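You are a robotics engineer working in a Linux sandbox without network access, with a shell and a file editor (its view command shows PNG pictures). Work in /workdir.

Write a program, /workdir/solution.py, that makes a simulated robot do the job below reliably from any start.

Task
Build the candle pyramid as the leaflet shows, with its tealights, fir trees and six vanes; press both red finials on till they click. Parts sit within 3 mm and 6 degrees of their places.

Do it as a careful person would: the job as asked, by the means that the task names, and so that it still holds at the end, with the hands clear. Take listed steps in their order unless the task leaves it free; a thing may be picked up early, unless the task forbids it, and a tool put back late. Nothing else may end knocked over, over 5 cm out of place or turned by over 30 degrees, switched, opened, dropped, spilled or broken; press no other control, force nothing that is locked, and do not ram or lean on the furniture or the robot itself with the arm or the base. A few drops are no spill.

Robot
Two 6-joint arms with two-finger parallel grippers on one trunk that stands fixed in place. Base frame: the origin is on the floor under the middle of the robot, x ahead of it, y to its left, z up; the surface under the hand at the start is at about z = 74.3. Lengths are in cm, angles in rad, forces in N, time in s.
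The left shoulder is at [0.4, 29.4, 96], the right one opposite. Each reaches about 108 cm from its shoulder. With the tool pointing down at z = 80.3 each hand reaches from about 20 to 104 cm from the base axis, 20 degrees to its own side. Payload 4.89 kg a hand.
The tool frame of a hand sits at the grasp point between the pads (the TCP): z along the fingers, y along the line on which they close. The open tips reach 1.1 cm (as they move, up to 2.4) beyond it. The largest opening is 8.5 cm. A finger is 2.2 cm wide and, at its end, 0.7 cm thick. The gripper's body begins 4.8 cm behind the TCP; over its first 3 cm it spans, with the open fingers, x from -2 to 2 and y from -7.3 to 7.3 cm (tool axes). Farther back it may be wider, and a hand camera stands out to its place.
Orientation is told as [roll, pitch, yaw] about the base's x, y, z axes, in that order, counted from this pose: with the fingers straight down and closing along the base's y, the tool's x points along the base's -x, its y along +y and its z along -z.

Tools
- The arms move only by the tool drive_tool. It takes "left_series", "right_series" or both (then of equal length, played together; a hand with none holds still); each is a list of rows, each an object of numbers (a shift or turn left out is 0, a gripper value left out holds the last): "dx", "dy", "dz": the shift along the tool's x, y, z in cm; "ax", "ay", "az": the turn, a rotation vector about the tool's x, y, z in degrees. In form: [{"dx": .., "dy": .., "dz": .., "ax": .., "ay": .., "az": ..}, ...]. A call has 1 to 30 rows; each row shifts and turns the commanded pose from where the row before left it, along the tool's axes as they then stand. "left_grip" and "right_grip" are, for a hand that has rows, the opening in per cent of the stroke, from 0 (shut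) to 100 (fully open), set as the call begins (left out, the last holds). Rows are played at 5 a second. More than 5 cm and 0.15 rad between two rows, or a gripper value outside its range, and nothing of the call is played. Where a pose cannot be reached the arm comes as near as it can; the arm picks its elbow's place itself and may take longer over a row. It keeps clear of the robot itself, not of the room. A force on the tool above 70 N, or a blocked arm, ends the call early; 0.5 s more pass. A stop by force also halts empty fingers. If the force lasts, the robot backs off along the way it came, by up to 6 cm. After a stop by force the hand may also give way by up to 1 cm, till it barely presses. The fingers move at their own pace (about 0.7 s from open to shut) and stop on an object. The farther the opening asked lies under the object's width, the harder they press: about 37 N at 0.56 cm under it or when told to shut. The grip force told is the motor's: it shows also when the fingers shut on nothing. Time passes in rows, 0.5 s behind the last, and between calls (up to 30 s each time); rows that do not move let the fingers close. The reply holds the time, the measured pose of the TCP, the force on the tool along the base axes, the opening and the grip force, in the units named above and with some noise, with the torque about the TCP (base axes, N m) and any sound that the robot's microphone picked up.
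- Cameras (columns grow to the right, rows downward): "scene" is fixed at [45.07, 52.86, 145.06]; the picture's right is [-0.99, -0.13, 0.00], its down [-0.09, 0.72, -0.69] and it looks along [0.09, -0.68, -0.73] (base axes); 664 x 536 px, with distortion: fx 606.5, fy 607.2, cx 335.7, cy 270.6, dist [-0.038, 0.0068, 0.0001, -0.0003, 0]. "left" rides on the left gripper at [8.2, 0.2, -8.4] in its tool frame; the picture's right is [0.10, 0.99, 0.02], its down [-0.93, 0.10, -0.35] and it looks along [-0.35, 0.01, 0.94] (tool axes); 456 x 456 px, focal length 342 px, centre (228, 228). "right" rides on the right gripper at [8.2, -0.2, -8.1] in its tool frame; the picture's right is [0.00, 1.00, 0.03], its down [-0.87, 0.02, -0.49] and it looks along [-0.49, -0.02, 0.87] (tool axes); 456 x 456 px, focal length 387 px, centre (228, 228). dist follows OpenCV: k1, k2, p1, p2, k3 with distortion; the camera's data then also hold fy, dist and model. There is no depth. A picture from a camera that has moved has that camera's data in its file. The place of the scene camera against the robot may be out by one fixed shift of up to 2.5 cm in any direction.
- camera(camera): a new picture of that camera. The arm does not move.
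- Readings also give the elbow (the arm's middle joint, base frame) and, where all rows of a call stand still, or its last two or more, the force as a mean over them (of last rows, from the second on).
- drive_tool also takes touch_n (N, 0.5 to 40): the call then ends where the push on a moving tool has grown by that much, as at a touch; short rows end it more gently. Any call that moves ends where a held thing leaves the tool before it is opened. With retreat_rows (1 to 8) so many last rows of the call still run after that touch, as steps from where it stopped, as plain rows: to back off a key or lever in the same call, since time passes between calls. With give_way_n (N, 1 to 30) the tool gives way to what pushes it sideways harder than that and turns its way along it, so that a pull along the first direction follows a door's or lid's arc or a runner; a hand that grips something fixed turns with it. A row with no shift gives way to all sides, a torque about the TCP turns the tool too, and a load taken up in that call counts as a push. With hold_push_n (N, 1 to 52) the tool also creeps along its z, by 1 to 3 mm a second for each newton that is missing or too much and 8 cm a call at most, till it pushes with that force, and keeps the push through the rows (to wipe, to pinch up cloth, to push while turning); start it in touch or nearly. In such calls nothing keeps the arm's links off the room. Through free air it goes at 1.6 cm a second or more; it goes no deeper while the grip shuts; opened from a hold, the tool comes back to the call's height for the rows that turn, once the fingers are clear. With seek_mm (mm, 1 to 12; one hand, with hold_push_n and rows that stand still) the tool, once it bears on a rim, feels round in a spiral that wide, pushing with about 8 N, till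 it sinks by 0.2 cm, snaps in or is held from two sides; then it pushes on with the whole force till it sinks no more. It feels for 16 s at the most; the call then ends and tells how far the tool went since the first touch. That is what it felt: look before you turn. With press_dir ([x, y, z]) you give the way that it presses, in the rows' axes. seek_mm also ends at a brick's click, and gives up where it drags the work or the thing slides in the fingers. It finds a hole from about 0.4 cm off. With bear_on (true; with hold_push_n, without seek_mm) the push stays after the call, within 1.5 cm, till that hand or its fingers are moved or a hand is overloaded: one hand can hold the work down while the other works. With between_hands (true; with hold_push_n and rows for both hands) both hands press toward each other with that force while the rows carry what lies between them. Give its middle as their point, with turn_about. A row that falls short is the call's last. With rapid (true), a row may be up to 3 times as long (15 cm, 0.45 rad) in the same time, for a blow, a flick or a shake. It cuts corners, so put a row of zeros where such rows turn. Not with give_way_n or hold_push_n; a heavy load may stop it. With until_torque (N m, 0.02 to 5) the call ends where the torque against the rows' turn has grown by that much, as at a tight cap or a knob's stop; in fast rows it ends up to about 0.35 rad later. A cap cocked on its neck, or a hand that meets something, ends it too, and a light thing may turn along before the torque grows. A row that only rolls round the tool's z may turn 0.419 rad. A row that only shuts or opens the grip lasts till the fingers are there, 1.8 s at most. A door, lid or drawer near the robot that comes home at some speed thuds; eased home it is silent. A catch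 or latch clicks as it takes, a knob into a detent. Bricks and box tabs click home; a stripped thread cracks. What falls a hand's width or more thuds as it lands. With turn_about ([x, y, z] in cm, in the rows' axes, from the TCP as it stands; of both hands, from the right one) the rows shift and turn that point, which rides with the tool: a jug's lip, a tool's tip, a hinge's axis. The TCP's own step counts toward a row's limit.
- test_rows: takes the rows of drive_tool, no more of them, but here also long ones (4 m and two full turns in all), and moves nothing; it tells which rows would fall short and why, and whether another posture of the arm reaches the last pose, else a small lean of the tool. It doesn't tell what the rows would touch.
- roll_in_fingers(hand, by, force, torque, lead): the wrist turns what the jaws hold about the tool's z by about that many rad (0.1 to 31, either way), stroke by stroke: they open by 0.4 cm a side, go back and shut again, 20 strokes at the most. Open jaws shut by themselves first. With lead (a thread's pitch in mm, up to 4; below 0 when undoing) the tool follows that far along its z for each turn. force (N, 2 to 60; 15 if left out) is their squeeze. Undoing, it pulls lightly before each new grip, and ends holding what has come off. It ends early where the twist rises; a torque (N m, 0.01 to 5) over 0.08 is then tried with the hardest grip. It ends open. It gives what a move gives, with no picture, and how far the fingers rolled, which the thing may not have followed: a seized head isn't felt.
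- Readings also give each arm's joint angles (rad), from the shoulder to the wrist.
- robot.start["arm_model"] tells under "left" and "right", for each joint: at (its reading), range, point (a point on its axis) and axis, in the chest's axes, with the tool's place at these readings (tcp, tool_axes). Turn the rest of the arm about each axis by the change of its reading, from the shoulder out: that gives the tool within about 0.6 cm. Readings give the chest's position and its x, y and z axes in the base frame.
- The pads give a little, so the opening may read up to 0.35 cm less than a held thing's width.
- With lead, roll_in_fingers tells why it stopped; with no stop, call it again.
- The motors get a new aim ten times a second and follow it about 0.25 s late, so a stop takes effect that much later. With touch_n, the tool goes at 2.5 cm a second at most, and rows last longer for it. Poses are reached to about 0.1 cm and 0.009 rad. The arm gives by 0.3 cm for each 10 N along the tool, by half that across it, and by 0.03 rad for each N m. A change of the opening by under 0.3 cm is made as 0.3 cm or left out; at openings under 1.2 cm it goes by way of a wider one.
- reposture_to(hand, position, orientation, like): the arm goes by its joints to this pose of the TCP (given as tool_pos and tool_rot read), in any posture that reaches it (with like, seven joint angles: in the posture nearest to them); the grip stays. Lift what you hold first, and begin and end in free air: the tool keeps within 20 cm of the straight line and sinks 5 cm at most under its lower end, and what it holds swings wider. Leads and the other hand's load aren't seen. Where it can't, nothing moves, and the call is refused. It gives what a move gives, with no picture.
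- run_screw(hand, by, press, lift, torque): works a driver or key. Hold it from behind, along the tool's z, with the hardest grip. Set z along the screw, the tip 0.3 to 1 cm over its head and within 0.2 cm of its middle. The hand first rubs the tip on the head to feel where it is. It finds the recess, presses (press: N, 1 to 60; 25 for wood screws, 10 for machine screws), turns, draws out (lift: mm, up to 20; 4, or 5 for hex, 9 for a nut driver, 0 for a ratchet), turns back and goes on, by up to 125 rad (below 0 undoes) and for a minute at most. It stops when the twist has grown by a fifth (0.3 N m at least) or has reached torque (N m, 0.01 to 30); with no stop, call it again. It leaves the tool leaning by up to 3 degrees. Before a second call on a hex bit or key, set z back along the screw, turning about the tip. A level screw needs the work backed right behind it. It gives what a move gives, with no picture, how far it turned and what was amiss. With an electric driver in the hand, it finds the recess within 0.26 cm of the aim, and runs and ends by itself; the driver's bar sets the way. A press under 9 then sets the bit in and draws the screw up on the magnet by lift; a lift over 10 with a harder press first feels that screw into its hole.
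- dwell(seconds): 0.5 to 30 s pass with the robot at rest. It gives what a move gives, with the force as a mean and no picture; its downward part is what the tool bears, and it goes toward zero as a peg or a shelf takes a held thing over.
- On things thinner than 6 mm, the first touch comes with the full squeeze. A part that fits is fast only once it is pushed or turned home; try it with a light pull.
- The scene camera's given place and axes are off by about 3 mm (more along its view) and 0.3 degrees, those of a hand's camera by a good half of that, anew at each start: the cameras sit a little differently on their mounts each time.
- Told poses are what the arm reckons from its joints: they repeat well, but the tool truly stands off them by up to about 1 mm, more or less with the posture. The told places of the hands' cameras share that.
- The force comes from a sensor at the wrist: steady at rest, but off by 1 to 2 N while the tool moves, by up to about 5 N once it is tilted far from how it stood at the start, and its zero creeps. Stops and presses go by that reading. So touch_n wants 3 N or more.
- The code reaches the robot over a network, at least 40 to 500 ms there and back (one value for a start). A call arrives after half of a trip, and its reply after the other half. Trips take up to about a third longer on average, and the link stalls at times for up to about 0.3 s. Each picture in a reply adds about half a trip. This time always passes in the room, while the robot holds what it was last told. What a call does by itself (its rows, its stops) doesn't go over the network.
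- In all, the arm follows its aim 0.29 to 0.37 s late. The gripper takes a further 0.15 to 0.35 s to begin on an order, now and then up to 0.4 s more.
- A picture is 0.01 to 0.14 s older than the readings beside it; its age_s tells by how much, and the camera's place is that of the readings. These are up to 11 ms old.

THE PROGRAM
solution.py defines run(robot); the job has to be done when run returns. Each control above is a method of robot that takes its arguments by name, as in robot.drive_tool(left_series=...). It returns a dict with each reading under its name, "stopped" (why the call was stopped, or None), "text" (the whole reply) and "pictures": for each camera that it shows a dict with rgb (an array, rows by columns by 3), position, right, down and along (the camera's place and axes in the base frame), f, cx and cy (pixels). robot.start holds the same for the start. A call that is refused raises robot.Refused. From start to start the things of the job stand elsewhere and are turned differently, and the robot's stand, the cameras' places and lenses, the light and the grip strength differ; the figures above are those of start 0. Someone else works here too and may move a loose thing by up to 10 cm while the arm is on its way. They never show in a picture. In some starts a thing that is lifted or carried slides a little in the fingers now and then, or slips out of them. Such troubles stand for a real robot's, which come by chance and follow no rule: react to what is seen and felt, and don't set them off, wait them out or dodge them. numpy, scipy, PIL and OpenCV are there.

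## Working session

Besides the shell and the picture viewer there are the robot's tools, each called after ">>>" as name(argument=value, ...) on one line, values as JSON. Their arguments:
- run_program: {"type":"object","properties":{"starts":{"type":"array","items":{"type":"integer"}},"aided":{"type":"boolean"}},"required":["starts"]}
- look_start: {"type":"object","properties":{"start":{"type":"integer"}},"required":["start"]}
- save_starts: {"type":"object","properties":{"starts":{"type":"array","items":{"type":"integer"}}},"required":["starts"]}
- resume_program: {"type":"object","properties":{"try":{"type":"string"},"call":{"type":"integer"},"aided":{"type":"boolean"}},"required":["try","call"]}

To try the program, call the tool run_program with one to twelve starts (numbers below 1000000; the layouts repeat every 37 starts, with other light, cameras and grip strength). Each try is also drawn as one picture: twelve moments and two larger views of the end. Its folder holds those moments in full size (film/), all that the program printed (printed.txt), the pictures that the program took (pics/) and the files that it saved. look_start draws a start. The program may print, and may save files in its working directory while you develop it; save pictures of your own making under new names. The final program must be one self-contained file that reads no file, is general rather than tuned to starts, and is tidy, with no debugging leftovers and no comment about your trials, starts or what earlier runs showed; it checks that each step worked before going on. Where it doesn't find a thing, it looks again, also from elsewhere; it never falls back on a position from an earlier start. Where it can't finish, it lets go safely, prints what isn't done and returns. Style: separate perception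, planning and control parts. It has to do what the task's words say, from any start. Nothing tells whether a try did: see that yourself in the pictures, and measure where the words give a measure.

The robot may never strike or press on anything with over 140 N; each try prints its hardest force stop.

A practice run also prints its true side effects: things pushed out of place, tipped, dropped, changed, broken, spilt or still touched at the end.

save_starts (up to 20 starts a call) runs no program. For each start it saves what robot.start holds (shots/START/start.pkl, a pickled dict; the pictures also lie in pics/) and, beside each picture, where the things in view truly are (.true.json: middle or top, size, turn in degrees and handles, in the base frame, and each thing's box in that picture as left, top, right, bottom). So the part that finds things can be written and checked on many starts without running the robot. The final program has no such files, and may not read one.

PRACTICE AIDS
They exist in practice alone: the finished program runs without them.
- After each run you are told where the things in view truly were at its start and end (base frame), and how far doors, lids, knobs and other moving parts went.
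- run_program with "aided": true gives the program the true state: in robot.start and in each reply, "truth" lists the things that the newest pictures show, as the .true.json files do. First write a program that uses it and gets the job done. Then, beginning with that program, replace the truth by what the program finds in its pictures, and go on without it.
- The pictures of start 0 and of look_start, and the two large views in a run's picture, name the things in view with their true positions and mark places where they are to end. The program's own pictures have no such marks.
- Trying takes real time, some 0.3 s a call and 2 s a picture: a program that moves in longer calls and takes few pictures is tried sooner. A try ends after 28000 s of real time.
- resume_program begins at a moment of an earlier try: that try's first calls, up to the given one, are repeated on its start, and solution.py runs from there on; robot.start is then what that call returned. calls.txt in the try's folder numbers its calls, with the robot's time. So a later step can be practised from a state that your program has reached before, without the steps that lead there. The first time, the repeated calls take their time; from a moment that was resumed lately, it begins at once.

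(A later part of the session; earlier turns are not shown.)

```bash
cd /workdir && wc -l src/*.py dev/*.py && ls runs | tail -20
```

```text
    14 src/00_head.py
   374 src/10_geometry.py
   169 src/20_models.py
   293 src/30_fit.py
    47 src/35_calibrate.py
   267 src/40_find.py
    55 src/42_track.py
    94 src/45_scene.py
   130 src/50_kinematics.py
   120 src/55_routes.py
   242 src/60_grasps.py
    71 src/65_matings.py
   172 src/70_control.py
   340 src/80_job.py
    87 dev/D.py
    12 dev/build.py
    17 dev/camstat.py
    63 dev/core0.py
    18 dev/dbg_route.py
     9 dev/dry.py
    39 dev/dry2.py
    13 dev/ed.py
    22 dev/fake.py
    35 dev/fit2.py
     7 dev/fitbase.py
    47 dev/lay.py
    48 dev/lib0.py
    14 dev/mont.py
    22 dev/rect.py
    27 dev/shapes0.py
     5 dev/show.py
    40 dev/survey0.py
     7 dev/surveymont.py
    18 dev/t.py
     7 dev/t_cal.py
    27 dev/t_col.py
    11 dev/t_find.py
    13 dev/t_hold.py
     8 dev/t_ov.py
    21 dev/t_plan.py
    14 dev/t_shape.py
    17 dev/test1.py
    60 dev/wrap.py
  3116 total
006_start0
006_start17
006_start24
007_start0
008_start1
008_start12
008_start14
008_start2
008_start25
008_start3
008_start30
008_start4
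008_start5
008_start8
009_start0
010_start0
011_start0
012_start0
013_start1
013_start2
```

```bash
cd /workdir && cat src/80_job.py
```

```text
# ============================================================================ the job

# Views of each hand's half of the board: target, distance, direction to the camera (x counts
# outward), and the wrist's spin where the calibration needs a certain one.
OVERVIEW = [((30, -7), 46, (0, -0.1, 1), 0), ((28, -10), 42, (0.45, -0.5, 1), 0), ((30, -8), 44, (-0.6, -0.5, 1), 0),
            ((8, -12), 42, (0, -0.15, 1), 0), ((0, -3), 38, (-0.45, 0, 1), 90), ((0, 0), 25, (0, -1, 1), 0),
            ((0, -3), 36, (0.2, 0.1, 1), -90)]
WATCH_ELEVATION = {"crossbar": 20, "finial": 20, "hub": 8, "vane": 40}
PATIENCE = 5


class Builder:
    """Builds the pyramid part by part, looking before and after each step."""

    def __init__(self, robot):
        self.rig, self.shunned, self.clicked = Rig(robot), [], []

    @property
    def scene(self):
        return self.rig.scene

    @property
    def holder(self):
        return next((hand for hand in self.rig.hands if hand.load), None)

    def build(self):
        self.persist(self.survey)
        for kind in JOINTS:
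            while self.scene.free_seats(kind):
                NOTE("state", self)
                self.persist(self.install, kind)

    def persist(self, step, *arguments):
        """Tries a step until it works, each time with what the last try has shown."""
        self.shunned = []
        for _ in range(PATIENCE - 1):
            try:
                return step(*arguments)
            except Setback as setback:
                print(f"Trying again: {setback}.")
        return step(*arguments)

    def install(self, kind):
        if not self.holder:
            self.search()
            self.take_up(kind)
        plan = plan_seat(self.holder, self.scene, self.shunned)
        if plan is None and kind == "vane":
            self.hand_over(self.holder)
            plan = plan_seat(self.holder, self.scene, self.shunned)
        for _ in range(4):
            if plan and plan[2]:
                self.turn_rotor(plan[0].carrier, plan[2])
                plan = plan_seat(self.holder, self.scene, self.shunned)
        if plan is None or plan[2]:
            self.set_down(self.holder)
            raise Setback(f"the {kind} can't be put in the way it is held")
        self.put_in(self.holder, *plan[:2])

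    # ------------------------------------------------------------------------ looking

    def overview(self, hand):
        base, views = self.scene.base, []
        outward = np.array([-hand.kinematics.mirror[1], 1, 1])
        for target, distance, direction, spin in OVERVIEW:
            wanted = base.pose[:3, :3] @ (outward * direction)
            views.append(self.rig.look(hand, apply(base.pose, outward * [*target, 0]), distance, lambda directions, angles: (
                20 * angle_between(directions, wanted) + (3 if spin else 0.5) * abs(angles[:, 2] - spin * DEG))))
        self.rig.park(hand)
        return views

    def survey(self):
        """Finds the base plate, calibrates the cameras on it and finds the parts."""
        rig = self.rig
        pictures = dict(rig.robot.start["pictures"])
        for hand in rig.hands:
            rig.rise(hand, hand.rest[2, 3])
        if rig.scene:
            for hand in rig.hands:
                rig.park(hand)
            pictures = {name: rig.robot.camera(camera=name)["pictures"][name] for name in pictures}
        rig.scene = Scene(Body(BASE, rough_base([View(p, told_pose(p), name) for name, p in pictures.items()])))
        rig.scene.unseen = UNSURVEYED
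        rig.park(rig.hands[1])
        views = [view for hand in rig.hands for view in self.overview(hand)]
        fit = calibrate(views)
        NOTE("calibrated", fit.support(), views)
        if fit.support() < 0.35:
            raise Setback("the base plate is not clearly seen")
        for view, pose in [(view, fit.camera(k)) for k, view in enumerate(views)]:
            view.pose, rig.palettes[view.camera] = pose, view.palette
        for hand in rig.hands:
            hand.correction = hand.correction @ fit.mount(hand.side)
        rig.scene = Scene(fit.bodies[0])
        self.collect(views, WHOLE_TABLE)

    def missing(self):
        known = [part.kind for part in self.scene.loose + self.scene.built()]
        return {kind: COUNTS[kind] - known.count(kind) for kind in RESTS if known.count(kind) < COUNTS[kind]}

    def collect(self, views, area):
        scene = self.scene
        for kind, count in self.missing().items():
            scene.loose += find_parts(kind, count, views, scene.base, scene.loose + scene.built(), area)
        NOTE("collected", self.missing(), views, scene)

    def search(self):
        """Looks for parts that were lost sight of: round where they were, then all over the table."""
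        rig, scene = self.rig, self.scene
        while scene.lost:
            part = scene.lost.pop()
            area, top = scene.area_round(part.middle, 15), local(scene.base.pose, part.point(part.shape.bounds[1]))[2]
            for hand in rig.hands:
                rig.rise(hand, scene.base.pose[2, 3] + top + 8)
            scene.unseen = [Shape([box(*area, TABLE_Z, min(top, 2 * part.shape.radius))], spacing=5.0)]
            hand = min(rig.hands, key=lambda each: norm(each.rest[:3, 3] - part.middle))
            target = np.r_[part.middle[:2], scene.base.pose[2, 3] - 1]
            try:
                views = self.look_down(hand, target)
            finally:
                scene.unseen = []
            self.collect(views, area)

    def find_pyramid(self):
        """Finds the base plate again, in case the board has been shifted with all that is on it."""
        rig, scene = self.rig, self.scene
        for hand in rig.hands:
            rig.rise(hand, hand.pose[2, 3] + 4)
        if self.holder:
            rig.park(self.holder)
        views = self.look_down(next(hand for hand in rig.hands if not hand.load), scene.base.middle)
        rough = scene.base.at(rough_base(views, [scene.base.pose[2, 3]]))
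        fit = max((Fit([(guess, spread((1, 1, 0.05), (0.05, 0.05, 4)))], views, jitter=ARM_PLAY)
                   .run((7, 5, 4), (3, 2, 1.5), (1.5, 1)) for guess in (scene.base, rough)), key=Fit.support)
        NOTE("pyramid", fit.support(), apart(fit.bodies[0].pose, scene.base.pose), views)
        if fit.support() > 0.25:
            scene.move_board(fit.bodies[0].pose)

    def look_down(self, hand, target):
        return [self.rig.look(hand, target, 38, lambda directions, _: 20 * angle_between(directions, wanted))
                for wanted in ((-0.4, 0.5, 1), (0.1, 0, 1), (-0.4, -0.5, 1))]

    def check_loose(self, view):
        """Notices parts that someone has moved."""
        gone = [part for part in self.scene.loose if is_gone(part, view, self.scene.things(part))]
        NOTE("checked", [part.kind for part in gone], view, self.scene)
        for part in gone:
            self.scene.lose(part)
        if gone:
            raise Setback(f"a {gone[0].kind} is no longer where it was")

    def inspect(self, hand, part):
        """Takes a close look at a loose part."""
        others = self.scene.things(part)
        points = np.array([part.middle, part.point(0, 0, part.shape.middle[2])]) + 0.4 * EZ
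        views = self.rig.look_round(hand, points, 50, others)
        found, rating = best_fit(variants(part), views, others, ground=self.scene.base, close=True)
        NOTE("inspected", part.kind, rating, apart(found.pose, part.pose), tilt_of(found.pose) / DEG, views, part, found, others)
        if rating < 0.15:
            self.scene.lose(part)
            raise Setback(f"a {part.kind} is not where it was")
        part.pose = found.pose

    def refit(self, views, *bodies):
        """Brings the poses of a part and of its carrier up to date; returns their ratings."""
        scene, loads = self.scene, [hand.load for hand in self.rig.hands if hand.load]
        rotors = {body: scene.built(RIDERS[body.kind]) for body in bodies if body.kind in RIDERS}
        for rotor, riders in rotors.items():
            if riders:
                scene.move(rotor, rotor.pose @ turn(EZ * spin_of(rotor, riders, views, scene.things() + loads)))
        others = [body for body in scene.things() + loads if body not in bodies]
        fits = fit_together(bodies, views, others, [rotor for rotor in rotors if not rotors[rotor]])
        NOTE("refit", [(b.kind, r, local(b.pose, f.pose[:3, 3]), turn_vector(inverse(b.pose) @ f.pose) / DEG) for b, (f, r) in zip(bodies, fits)], views, bodies, fits, others)
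        for body, (found, rating) in reversed(list(zip(bodies, fits))):
            if rating > 0.15:
                scene.move(body, found.pose)
        return [rating for _, rating in fits]

    # ------------------------------------------------------------------------ handling

    def close_on(self, hand, tool, grasp, squeeze=0.8):
        """Feels its way to the tool pose and grips; lets go again if nothing of that width is there."""
        rig = self.rig
        blocked = rig.slide(hand, tool @ shift(0, 0, -0.6), 0.5, 4) or rig.slide(hand, tool, 0.2, 4)
        if not blocked or apart(hand.pose, tool) < 0.3:
            rig.set_fingers(hand, grasp.width - squeeze)
            NOTE("gripped", blocked, grasp.width, hand.opening, hand.squeeze, hand.force)
            if hand.grips and abs(hand.opening - grasp.width) < 0.45:
                return
            rig.set_fingers(hand, max(grasp.opening, hand.opening + 0.6))
        rig.back_off(hand)
        raise Setback("the fingers met something" if blocked else "the grip missed")

    def take_up(self, kind):
        rig, scene = self.rig, self.scene
        if not any(part.kind == kind for part in scene.loose):
            self.collect([view for hand in rig.hands for view in self.overview(hand)], WHOLE_TABLE)
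        plan = plan_pickup([part for part in scene.loose if part.kind == kind], kind, rig.hands, scene, self.shunned)
        self.inspect(plan.hand, plan.part)
        plan = plan_pickup([plan.part], kind, rig.hands, scene, self.shunned)
        hand, part = plan.hand, plan.part
        NOTE("pickup", kind, hand.side, plan.cost, plan.grasp.width, angle_between(plan.tool[:3, 2], -EZ) / DEG, plan.tool[:3, 3])
        rig.go(hand, plan.tool @ shift(0, 0, -APPROACH), plan.grasp.opening)
        self.check_loose(rig.view(hand))
        self.shunned.append(plan.tool)
        self.close_on(hand, plan.tool, plan.grasp, 0.25 if kind == "tealight" else 0.8)
        scene.loose.remove(part)
        hand.load = Body(part.shape, plan.grasp.held, part.scale, hand.side)
        rig.slide(hand, shift(0, 0, 4) @ hand.aim, 0.7)
        self.check_load(hand)

    def check_load(self, hand):
        """Makes sure that the hand still has its part."""
        if not hand.grips or self.refit([self.rig.view(hand)], hand.load)[0] < 0.1:
            part = self.release(hand)
            self.scene.lost.append(part)
            raise Setback(f"the {part.kind} is not in the fingers")

    def release(self, hand):
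        part = hand.unload()
        self.rig.set_fingers(hand, max(hand.opening + 0.9, 1.25))
        return part

    def set_down(self, hand):
        tool = plan_set_down(hand, self.scene)
        self.rig.go(hand, shift(0, 0, 3) @ tool)
        self.rig.slide(hand, shift(0, 0, -0.5) @ tool, 0.15, 4)
        self.scene.lost.append(self.release(hand))
        self.rig.back_off(hand)

    def hand_over(self, giver):
        """Passes a vane to the other hand, which takes it by the end of its blade."""
        rig, taker, vane = self.rig, self.rig.partner(giver), giver.load
        rig.go(giver, plan_handover(giver, taker, self.scene, self.shunned)[0])
        views = [rig.view(giver)]
        points = apply(giver.pose, vane.point(np.array([[0, 0, 0.4], [6, 0, 1]])))
        views += rig.look_round(taker, points, 20, [], views)
        found, rating = best_fit(variants(vane), views, [], close_play, close=True)
        NOTE("shown", rating, apart(found.pose, vane.pose), views, vane, found)
        vane.pose = found.pose
        give, grasp = plan_handover(giver, taker, self.scene, self.shunned)
        self.shunned.append(give)
        rig.go(giver, give)
        rig.go(taker, giver.pose @ vane.pose @ grasp.tool @ shift(0, 0, -APPROACH), grasp.opening)
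        self.refit(views[1:] + [rig.view(giver), rig.view(taker)], vane)
        self.close_on(taker, giver.pose @ vane.pose @ grasp.tool, grasp)
        taker.load = Body(vane.shape, grasp.held, vane.scale, taker.side)
        self.release(giver)
        rig.back_off(giver)
        self.check_load(taker)

    def turn_rotor(self, rotor, angle):
        """Turns the turntable or the hub with the free hand."""
        rig, hand = self.rig, self.rig.partner(self.holder)
        rig.park(self.holder)
        grasp, tools = plan_turning(hand, rotor, angle, self.scene)
        NOTE("turning", rotor.kind, angle / DEG, len(tools))
        rig.go(hand, tools[0] @ shift(0, 0, -APPROACH), grasp.opening)
        self.close_on(hand, tools[0], grasp)
        try:
            rig.drive(hand, tools[1:])
        finally:
            self.scene.move(rotor, hand.aim @ inverse(tools[0]) @ rotor.pose)
            rig.set_fingers(hand, grasp.opening)
            rig.back_off(hand)
        self.refit([rig.view(hand)], rotor)

    def watch(self, hand, mating, count=2):
        """Views of a mating by the hand that holds the part and by the other one."""
        rig, views = self.rig, [self.rig.view(hand)]
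        screens = self.scene.things(mating.target) + [hand.fingers()]
        elevation = WATCH_ELEVATION.get(mating.seat.kind, 32)
        return views + rig.look_round(rig.partner(hand), mating.points(hand), elevation, screens, views, count)

    def engage(self, hand, mating):
        """Lines the nose up over the mouth by sight and feels it in."""
        rig, scene = self.rig, self.scene
        for _ in range(4):
            rig.slide(hand, mating.tool(hand, mating.standoff, scene), 0.5, 4)
            held, target = self.refit(self.watch(hand, mating), hand.load, mating.target)
            if held < 0.15:
                self.check_load(hand)
            if target < 0.15:
                self.find_pyramid()
            hover, nose = mating.tool(hand, mating.standoff, scene), hand.load.point(mating.nose)
            miss = norm(apply(hover, nose) - apply(hand.pose, nose))
            if min(held, target) < 0.15 or miss > 1 or apart(hand.pose, hover) > 1.5:
                raise Setback(f"the {hand.load.kind} is not over its place")
            if miss > 0.5:
                continue
            if (rig.centre(hand, mating.tool(hand, 0.35, scene), nose)
                    and self.feel_in(hand, mating.axis, mating.height(hand) + mating.depth)):
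                return
            rig.slide(hand, shift((mating.standoff - mating.height(hand)) * mating.axis) @ hand.aim)
        raise Setback(f"the {hand.load.kind} does not go in")

    def feel_in(self, hand, axis, distance):
        """Sinks gently by a distance, for as long as the part gives way; says if it got there."""
        start, goal = hand.pose, shift(-(distance + 0.1) * axis) @ hand.aim
        left = distance
        while True:
            touched = self.rig.slide(hand, goal, 0.13, 4)
            before, left = left, distance - dot((start - hand.pose)[:3, 3], axis)
            NOTE("felt", touched, distance, left, hand.force)
            if not touched or left < 0.12 or before - left < 0.1:
                return left < 0.25

    def put_in(self, hand, seat, tool):
        rig, scene, kind = self.rig, self.scene, seat.kind
        self.shunned.append(tool)
        rig.go(hand, shift(0, 0, lift_of(kind)) @ tool)
        for mating in plan_matings(hand, seat, scene):
            self.engage(hand, mating)
        if kind == "crossbar":
            mating.slant = 0
            rig.slide(hand, mating.tool(hand, 0.5 - seat.depth, scene), 0.15, 8)
            self.feel_in(hand, mating.axis, mating.height(hand) + seat.depth)
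        if kind == "finial":
            rig.press(hand, -mating.axis, 50, 3)
            NOTE("pressed", mating.height(hand), hand.force, rig.clicks)
        part = self.release(hand)
        rig.back_off(hand)
        scene.fill(seat, part)
        rating = self.refit([rig.view(each) for each in rig.hands], part, seat.carrier)[0]
        offset, twist = seat.error(part)
        NOTE("placed", kind, rating, local(seat.pose, part.pose[:3, 3]), twist / DEG)
        if rating < 0.15 or offset > 0.3 or twist > 7 * DEG:
            scene.empty(seat)
            (scene.lost if rating < 0.15 else scene.loose).append(part)
            raise Setback(f"the {kind} does not sit in its place")


def run(robot):
    builder = Builder(robot)
    try:
        builder.build()
    except Setback as setback:
        print(f"Stopped: {setback}.")
```

```bash
cd /workdir && cat src/70_control.py src/65_matings.py src/45_scene.py src/42_track.py
```

```text
# ============================================================================ control


def rows_through(start, poses):
    rows = []
    for before, after in zip([start, *poses], poses):
        step = inverse(before) @ after
        values = [*step[:3, 3], *turn_vector(step) / DEG]
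        rows.append({key: round(float(v), 4) for key, v in zip(("dx", "dy", "dz", "ax", "ay", "az"), values)})
    return rows


def blend(start, goal, share):
    rotation = turn(share * turn_vector(goal @ inverse(start)))
    return shift(share * (goal - start)[:3, 3]) @ about(start[:3, 3], rotation) @ start


def apart(first, second):
    """How far two poses are apart; 0.1 rad counts as much as 1 cm."""
    return max(norm((first - second)[:3, 3]), 10 * norm(turn_vector(first @ inverse(second))))


def straight(start, goal, step):
    """Poses on the straight way to the goal, at most step apart."""
    count = int(np.ceil(max(apart(start, goal) / step, norm(turn_vector(goal @ inverse(start))) / 0.12, 1)))
    return np.array([blend(start, goal, k / count) for k in range(1, count + 1)])


class Rig:
    """Moves the arms, works the grippers and takes the pictures."""

    def __init__(self, robot):
        self.robot, self.scene, self.palettes, self.clicks = robot, None, {}, 0
        self.hands = [Hand(side, robot.start) for side in SIDES]

    def partner(self, hand):
        return self.hands[hand is self.hands[0]]

    def drive(self, hand, poses, opening=None, **options):
        """Plays the poses as rows. Returns whether a touch that was asked for ended them."""
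        if opening is not None:
            options[f"{hand.side}_grip"] = float(np.clip(100 * opening / 8.5, 0, 100))
        poses = list(poses)
        for _ in range(len(poses) // 30 + 6):
            if not poses:
                return False
            batch = poses[:30]
            reply = self.robot.drive_tool(**{f"{hand.side}_series": rows_through(hand.aim, batch)}, **options)
            for each in self.hands:
                each.read(reply)
            self.clicks += "click" in reply["text"]
            stopped = reply["stopped"] or "out of reach" * ("out of reach" in reply["text"])
            if not stopped:
                hand.aim, poses = batch[-1], poses[30:]
            elif "as much as was asked" in stopped:
                run = (batch[-1] - hand.aim)[:3, 3]
                share = dot((hand.pose - hand.aim)[:3, 3], run) / (dot(run, run) + 1e-9)
                hand.aim = blend(hand.aim, batch[-1], np.clip(share, 0, 1))
                return True
            else:
                hand.aim = hand.pose
                NOTE("stopped", stopped[:70], hand.opening, hand.squeeze)
                if "left the tool" not in stopped:
                    break
                if hand.load and not hand.grips:
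                    self.scene.lost.append(hand.unload())
                    raise Setback(f"a {self.scene.lost[-1].kind} slipped out of the fingers")
                poses = poses[np.argmin([apart(hand.pose, pose) for pose in batch]):]
        raise Setback(f"the {hand.side} arm did not arrive ({stopped})")

    def reaches(self, hand, poses):
        """Whether the robot itself would play the poses to the end."""
        rows = rows_through(hand.aim, poses[::-(len(poses) // 31 + 1)][::-1])
        return "fall short" not in self.robot.test_rows(**{f"{hand.side}_series": rows})["text"]

    def travel(self, hand, goal, opening=None):
        """Goes through free air to the goal if there is a way, and says whether there was."""
        obstacles, crowd = self.scene.obstacles(), self.partner(hand).spheres()
        for poses in itertools.islice(free_routes(hand, goal, obstacles, crowd, max(hand.opening, opening or 0)), 5):
            if self.reaches(hand, poses):
                self.drive(hand, poses, opening)
                hand.aim = blend(hand.aim, hand.pose, 0.25)
                return True
            NOTE("refused", hand.side, sphere_gaps(*hand.spheres(poses), *crowd).min(), poses, self.hands)
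        return False

    def go(self, hand, goal, opening=None):
        """Travels to the goal: if need be by way of the rest pose, or after the other arm has made way."""
        partner = self.partner(hand)
        if self.travel(hand, goal, opening):
            return
        for each in [hand] if partner.load else [partner, hand, partner]:
            if apart(each.pose, each.rest) > 1 and self.travel(each, each.rest) and self.travel(hand, goal, opening):
                return
        raise Setback(f"no free way for the {hand.side} arm")

    def park(self, hand):
        if apart(hand.pose, hand.rest) > 1:
            self.go(hand, hand.rest)

    def rise(self, hand, height):
        """Goes straight up to the height, as far as the arm reaches."""
        poses = straight(hand.aim, shift(0, 0, max(height - hand.aim[2, 3], 0)) @ hand.aim, 3)
        self.drive(hand, poses[np.minimum.accumulate(hand.kinematics.slack(poses)) > 0])

    def slide(self, hand, goal, step=0.5, touch=None):
        """Goes straight to the goal; with touch (N) it stops at that force and says so."""
        return self.drive(hand, straight(hand.aim, goal, step), **({"touch_n": touch} if touch else {}))

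    def centre(self, hand, goal, nose):
        """Goes to the goal and then nudges the tool until a point of it (nose) is in place."""
        if self.slide(hand, goal, 0.4, 4):
            return False
        for _ in range(3):
            miss = apply(goal, nose) - apply(hand.pose, nose)
            NOTE("miss", miss)
            if abs(miss[:2]).max() < 0.055:
                break
            self.slide(hand, shift(0.8 * miss * (abs(miss) > 0.05)) @ hand.aim)
        return True

    def set_fingers(self, hand, opening):
        self.drive(hand, [hand.aim], opening)

    def back_off(self, hand):
        self.slide(hand, hand.aim @ shift(0, 0, -APPROACH), 1.2)

    def press(self, hand, direction, force, seconds):
        """Pushes in a direction (base axes) with a force for some time."""
        self.drive(hand, [hand.aim] * int(5 * seconds), hold_push_n=force,
                   press_dir=[float(v) for v in direction @ hand.aim[:3, :3]])
        hand.aim = hand.pose

    def view(self, hand):
        picture = self.robot.camera(camera=hand.side)["pictures"][hand.side]
        hand.pose = told_pose(picture) @ inverse(hand.told_mount)
        view = View(picture, told_pose(picture) @ hand.correction, hand.side,
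                    {each.side: each.pose for each in self.hands}, [each.fingers() for each in self.hands])
        view.palette = self.palettes.get(hand.side)
        return view

    def look(self, hand, target, distance, penalty, sees=None):
        """Brings the hand's camera to a good place (see vantage) and takes a picture there."""
        partner = self.partner(hand)
        crowd = partner.spheres() if partner.load else hand.neighbour
        trouble = Setback(f"the {hand.side} camera finds no place to look from")
        for pose in itertools.islice(vantages(hand, target, distance, penalty, self.scene.obstacles(), crowd, sees), 4):
            try:
                self.go(hand, pose)
                return self.view(hand)
            except Setback as setback:
                NOTE("look failed", str(setback))
                trouble = setback
        raise trouble

    def look_round(self, hand, points, elevation, screens, earlier=(), count=2):
        """Close views of some points from well apart, past the bodies that may screen them."""
        target, views = points.mean(0), []

        def penalty(directions, _):
            return (25 * (np.arcsin(directions[:, 2]) - elevation * DEG) ** 2
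                    + sum(14 * (directions @ unit(view.eye - target)) ** 2 for view in views)
                    + sum(5 * (directions @ unit(view.eye - target)) ** 2 for view in earlier))

        def sees(eye):
            return not any(body.screens(points, eye, 0.25).any() for body in screens)

        for _ in range(count):
            views.append(self.look(hand, target, 20, penalty, sees))
        return views


@dataclass
class Mating:
    """A point of the held part (nose) that has to pass a point of the target (mouth) by a depth."""
    seat: Seat
    target: Body
    nose: np.ndarray
    mouth: np.ndarray
    depth: float
    standoff: float = 1.2
    slant: float = 0.0

    @property
    def axis(self):
        return self.seat.pose[:3, 2]

    def points(self, hand):
        return np.array([apply(hand.pose, hand.load.point(self.nose)), self.target.point(self.mouth)])

    def height(self, hand):
        nose, mouth = self.points(hand)
        return dot(nose - mouth, self.axis)

    def tool(self, hand, height, scene):
        """The tool pose that has the part in line with its seat and the nose so far above the mouth."""
        part, seat_pose = hand.load, self.seat.pose
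        if part.kind == "crossbar":
            first, second = (post.point(0, 0, POST_TOP) for post in scene.built("post"))
            seat_pose = frame(seat_pose[:3, 3], cross(self.axis, first - second), self.axis)
        goal = part.at(aligned(part.kind, hand.pose @ part.pose, seat_pose) @ turn(EY * self.slant))
        offset = self.target.point(self.mouth) + height * self.axis - goal.point(self.nose)
        return shift(offset) @ goal.pose @ inverse(part.pose)


def plan_matings(hand, seat, scene):
    """The steps that seat the held part. The crossbar, held aslant, meets one peg after another."""
    nose = EZ * hand.load.shape.bounds[0][2]
    mouth = apply(seat.offset, nose + JOINTS[seat.kind][2] * EZ)
    if seat.kind != "crossbar":
        return [Mating(seat, seat.carrier, nose, mouth, seat.depth)]
    low, high = sorted(scene.built("post"), key=lambda post: -local(hand.pose @ hand.load.pose, post.middle)[0])
    return [Mating(seat, scene.built("turntable")[0], nose, SPINDLE_TOP * EZ, 2.0),
            Mating(seat, low, POST_X * EX, POST_TOP * EZ, 0.45, 1.0, 3.5 * DEG),
            Mating(seat, high, -POST_X * EX, POST_TOP * EZ, 0.6, 0.5, 3.5 * DEG)]


def plan_seat(hand, scene, shunned):
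    """The seat for the held part, the tool pose there, and the angle by which to turn the carrier first."""
    cost, *plan = best_placing(hand, hand.load.kind, inverse(hand.load.pose), hand.opening, scene, shunned)
    return plan if np.isfinite(cost) else None


def plan_set_down(hand, scene):
    """A tool pose that lays the held part on a free spot of the board, as low as it can lie."""
    part, base = hand.load, scene.base
    spots = base.point(np.array(list(itertools.product(range(-34, 35, 4), range(-19, 8, 3), [MAT_Z + 1]))))
    room = clearances(scene.things(), spots, 0.0, part.shape.radius + 3)
    spots = spots[np.argsort(0.03 * norm(spots - hand.rest[:3, 3]) - room)[:6]] - EZ
    swing = hand.kinematics.solve(tool_pose(spots[0], np.zeros(3)))[0, 0]
    angles = DEG * np.array(list(itertools.product(range(-60, 31, 5), (0,), (0, 180 - 15, 90, -90))))
    tools = hand.kinematics.poses(np.array([[*spot, swing, *turns] for spot in spots for turns in angles]))
    points = carried(tools, part.point(np.vstack(part.shape.hulls)))
    middles = carried(tools, part.middle[None])[:, 0]
    tools[:, :3, 3] += tools[:, :3, 3] - np.c_[middles[:, :2], points[..., 2].min(1)]
    tilts = angle_between((tools @ part.pose)[:, :3, 2], EZ)
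    poise = np.ptp(points[..., 2], axis=1) if part.kind == "vane" else 20 * tilts
    costs = poise + working_costs(hand, tools, hand.opening + 1, 3, scene)
    if not np.isfinite(costs.min()):
        raise Setback(f"no place to set the {part.kind} down")
    return tools[costs.argmin()]


@dataclass(eq=False)
class Seat:
    """The place of one part on the body that carries it."""
    kind: str
    carrier: Body
    offset: np.ndarray
    part: Body = None

    @property
    def pose(self):
        pose = self.carrier.pose @ self.offset
        pose[:3, 3] = self.carrier.point(self.offset[:3, 3])
        return pose

    @property
    def depth(self):
        return JOINTS[self.kind][2] * self.carrier.scale

    def error(self, part):
        """How far a part is from sitting here, as distance and angle. A rotor may stand at any turn."""
        pose = self.pose
        if self.kind in RIDERS.values():
            there, here = (local(self.carrier.pose, each[:3, 3]) * [1, 1, 0] for each in (pose, part.pose))
            pose = self.carrier.pose @ turn_onto(there, here) @ inverse(self.carrier.pose) @ pose
        change = inverse(aligned(self.kind, part.pose, pose)) @ part.pose
        return norm(change[:3, 3]), norm(turn_vector(change))


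class Scene:
    """Where everything is believed to be."""

    def __init__(self, base):
        self.base, self.loose, self.lost, self.seats, self.unseen = base, [], [], [], []
        self.add_seats(base)

    def add_seats(self, carrier):
        self.seats += [Seat(kind, carrier, offset) for kind, (on, offsets, _) in JOINTS.items()
                       if on == carrier.kind for offset in offsets]

    def fill(self, seat, part):
        seat.part = part
        self.add_seats(part)

    def empty(self, seat):
        for above in [each for each in self.seats if each.carrier is seat.part]:
            self.empty(above)
            self.seats.remove(above)
        seat.part = None

    def lose(self, part):
        self.loose.remove(part)
        self.lost.append(part)

    def free_seats(self, kind):
        return [seat for seat in self.seats if seat.kind == kind and not seat.part]

    def built(self, kind=None):
        return [seat.part for seat in self.seats if seat.part and kind in (None, seat.kind)]

    def riders(self, carrier):
        """The body and all that is built on it."""
        above = [seat.part for seat in self.seats if seat.carrier is carrier and seat.part]
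        return [carrier] + [rider for part in above for rider in self.riders(part)]

    def move(self, body, pose):
        change = pose @ inverse(body.pose)
        for rider in self.riders(body):
            rider.pose = change @ rider.pose

    def move_board(self, pose):
        for part in self.loose:
            if ground_height(*local(self.base.pose, part.middle)[:2] / self.base.scale) > TABLE_Z:
                part.pose = pose @ inverse(self.base.pose) @ part.pose
        self.move(self.base, pose)

    def on_board(self, shapes):
        return [Body(shape, self.base.pose, self.base.scale) for shape in shapes]

    def things(self, *without):
        """All that can hide something."""
        return [body for body in [self.base, *self.on_board(BOARD[1:]), *self.loose, *self.built()]
                if body not in without]

    def furniture(self):
        return self.on_board([BOARD[0], *KEEP_OUT]) + [Body(TRUNK, np.eye(4))]

    def obstacles(self, *without):
        return self.things(*without) + self.furniture() + self.on_board(self.unseen)

    def area_round(self, point, reach):
        x, y, _ = local(self.base.pose, point)
        return x - reach, x + reach, max(y - reach, WHOLE_TABLE[2]), min(y + reach, WHOLE_TABLE[3])


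ARM_PLAY = spread(0.04, 0.05)


def close_play(body):
    """How far a known body may be out. A held one can slide and swivel between the pads."""
    if body.holder:
        return spread((0.3, 0.15, 0.3), (4, 7, 4))
    if body.kind == "base":
        return spread(0.15, (0.05, 0.05, 0.4))
    return spread(0.25, (2.5, 2.5, 8))


def spin_of(rotor, riders, views, others):
    """The angle by which a rotor has turned, from the paint of the trees or vanes on it."""
    angles = np.arange(-180, 180, 2) * DEG
    poses = np.array([rotor.pose @ turn(EZ * angle) for angle in angles])
    score = -0.05 * abs(angles)
    for view in views:
        free = 1 - covered(view, [each for each in others if each.kind in ("tealight", "finial") or each.holder])
        for rider in riders:
            paint = GREEN if rider.kind == "tree" else RED
            marks = rider.point(rider.shape.skin[rider.shape.skin[:, 6] == paint, :3][::3])
            pixels = view.project(carried(poses, local(rotor.pose, marks)))
            score += (view.shows(pixels) * sample(np.float32(free * (view.paint(paint) - 0.3)), pixels)).mean(1)
    return angles[score.argmax()]


def fit_together(bodies, views, others, bare=()):
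    """Fits bodies that are known within a few millimetres; gives each with its rating.

    The bare ones are rotors that carry nothing and may have turned by any angle.
    """
    def fitted(guesses):
        return Fit([(guess, close_play(guess)) for guess in guesses], views, others, jitter=ARM_PLAY)

    def beside(body, group):
        return others + [each for each in group if each is not body]

    rough = fitted(bodies).run((6, 4), (3, 2, 1.5)).bodies
    fit = fitted([spun_onto_holes(guess, views, beside(guess, rough)) if body in bare else guess
                  for body, guess in zip(bodies, rough)]).run((2.5, 2, 1.5), (1.2, 1, 1))
    found = fit.bodies
    return [(body, fit.support(i) * paint_share(body, views, beside(body, found))[0]) for i, body in enumerate(found)]


def is_gone(body, view, others):
    """Whether a view clearly shows that the body is not where it was."""
    share, visible = paint_share(body, [view], others)
    if visible < 0.3:
        return False
    support = Fit([(body, spread(0.1, 1))], [view], others).run((3, 2, 1.5, 1.2)).support()
    NOTE("there", body.kind, visible, share, support)
    return share * support < 0.1
```

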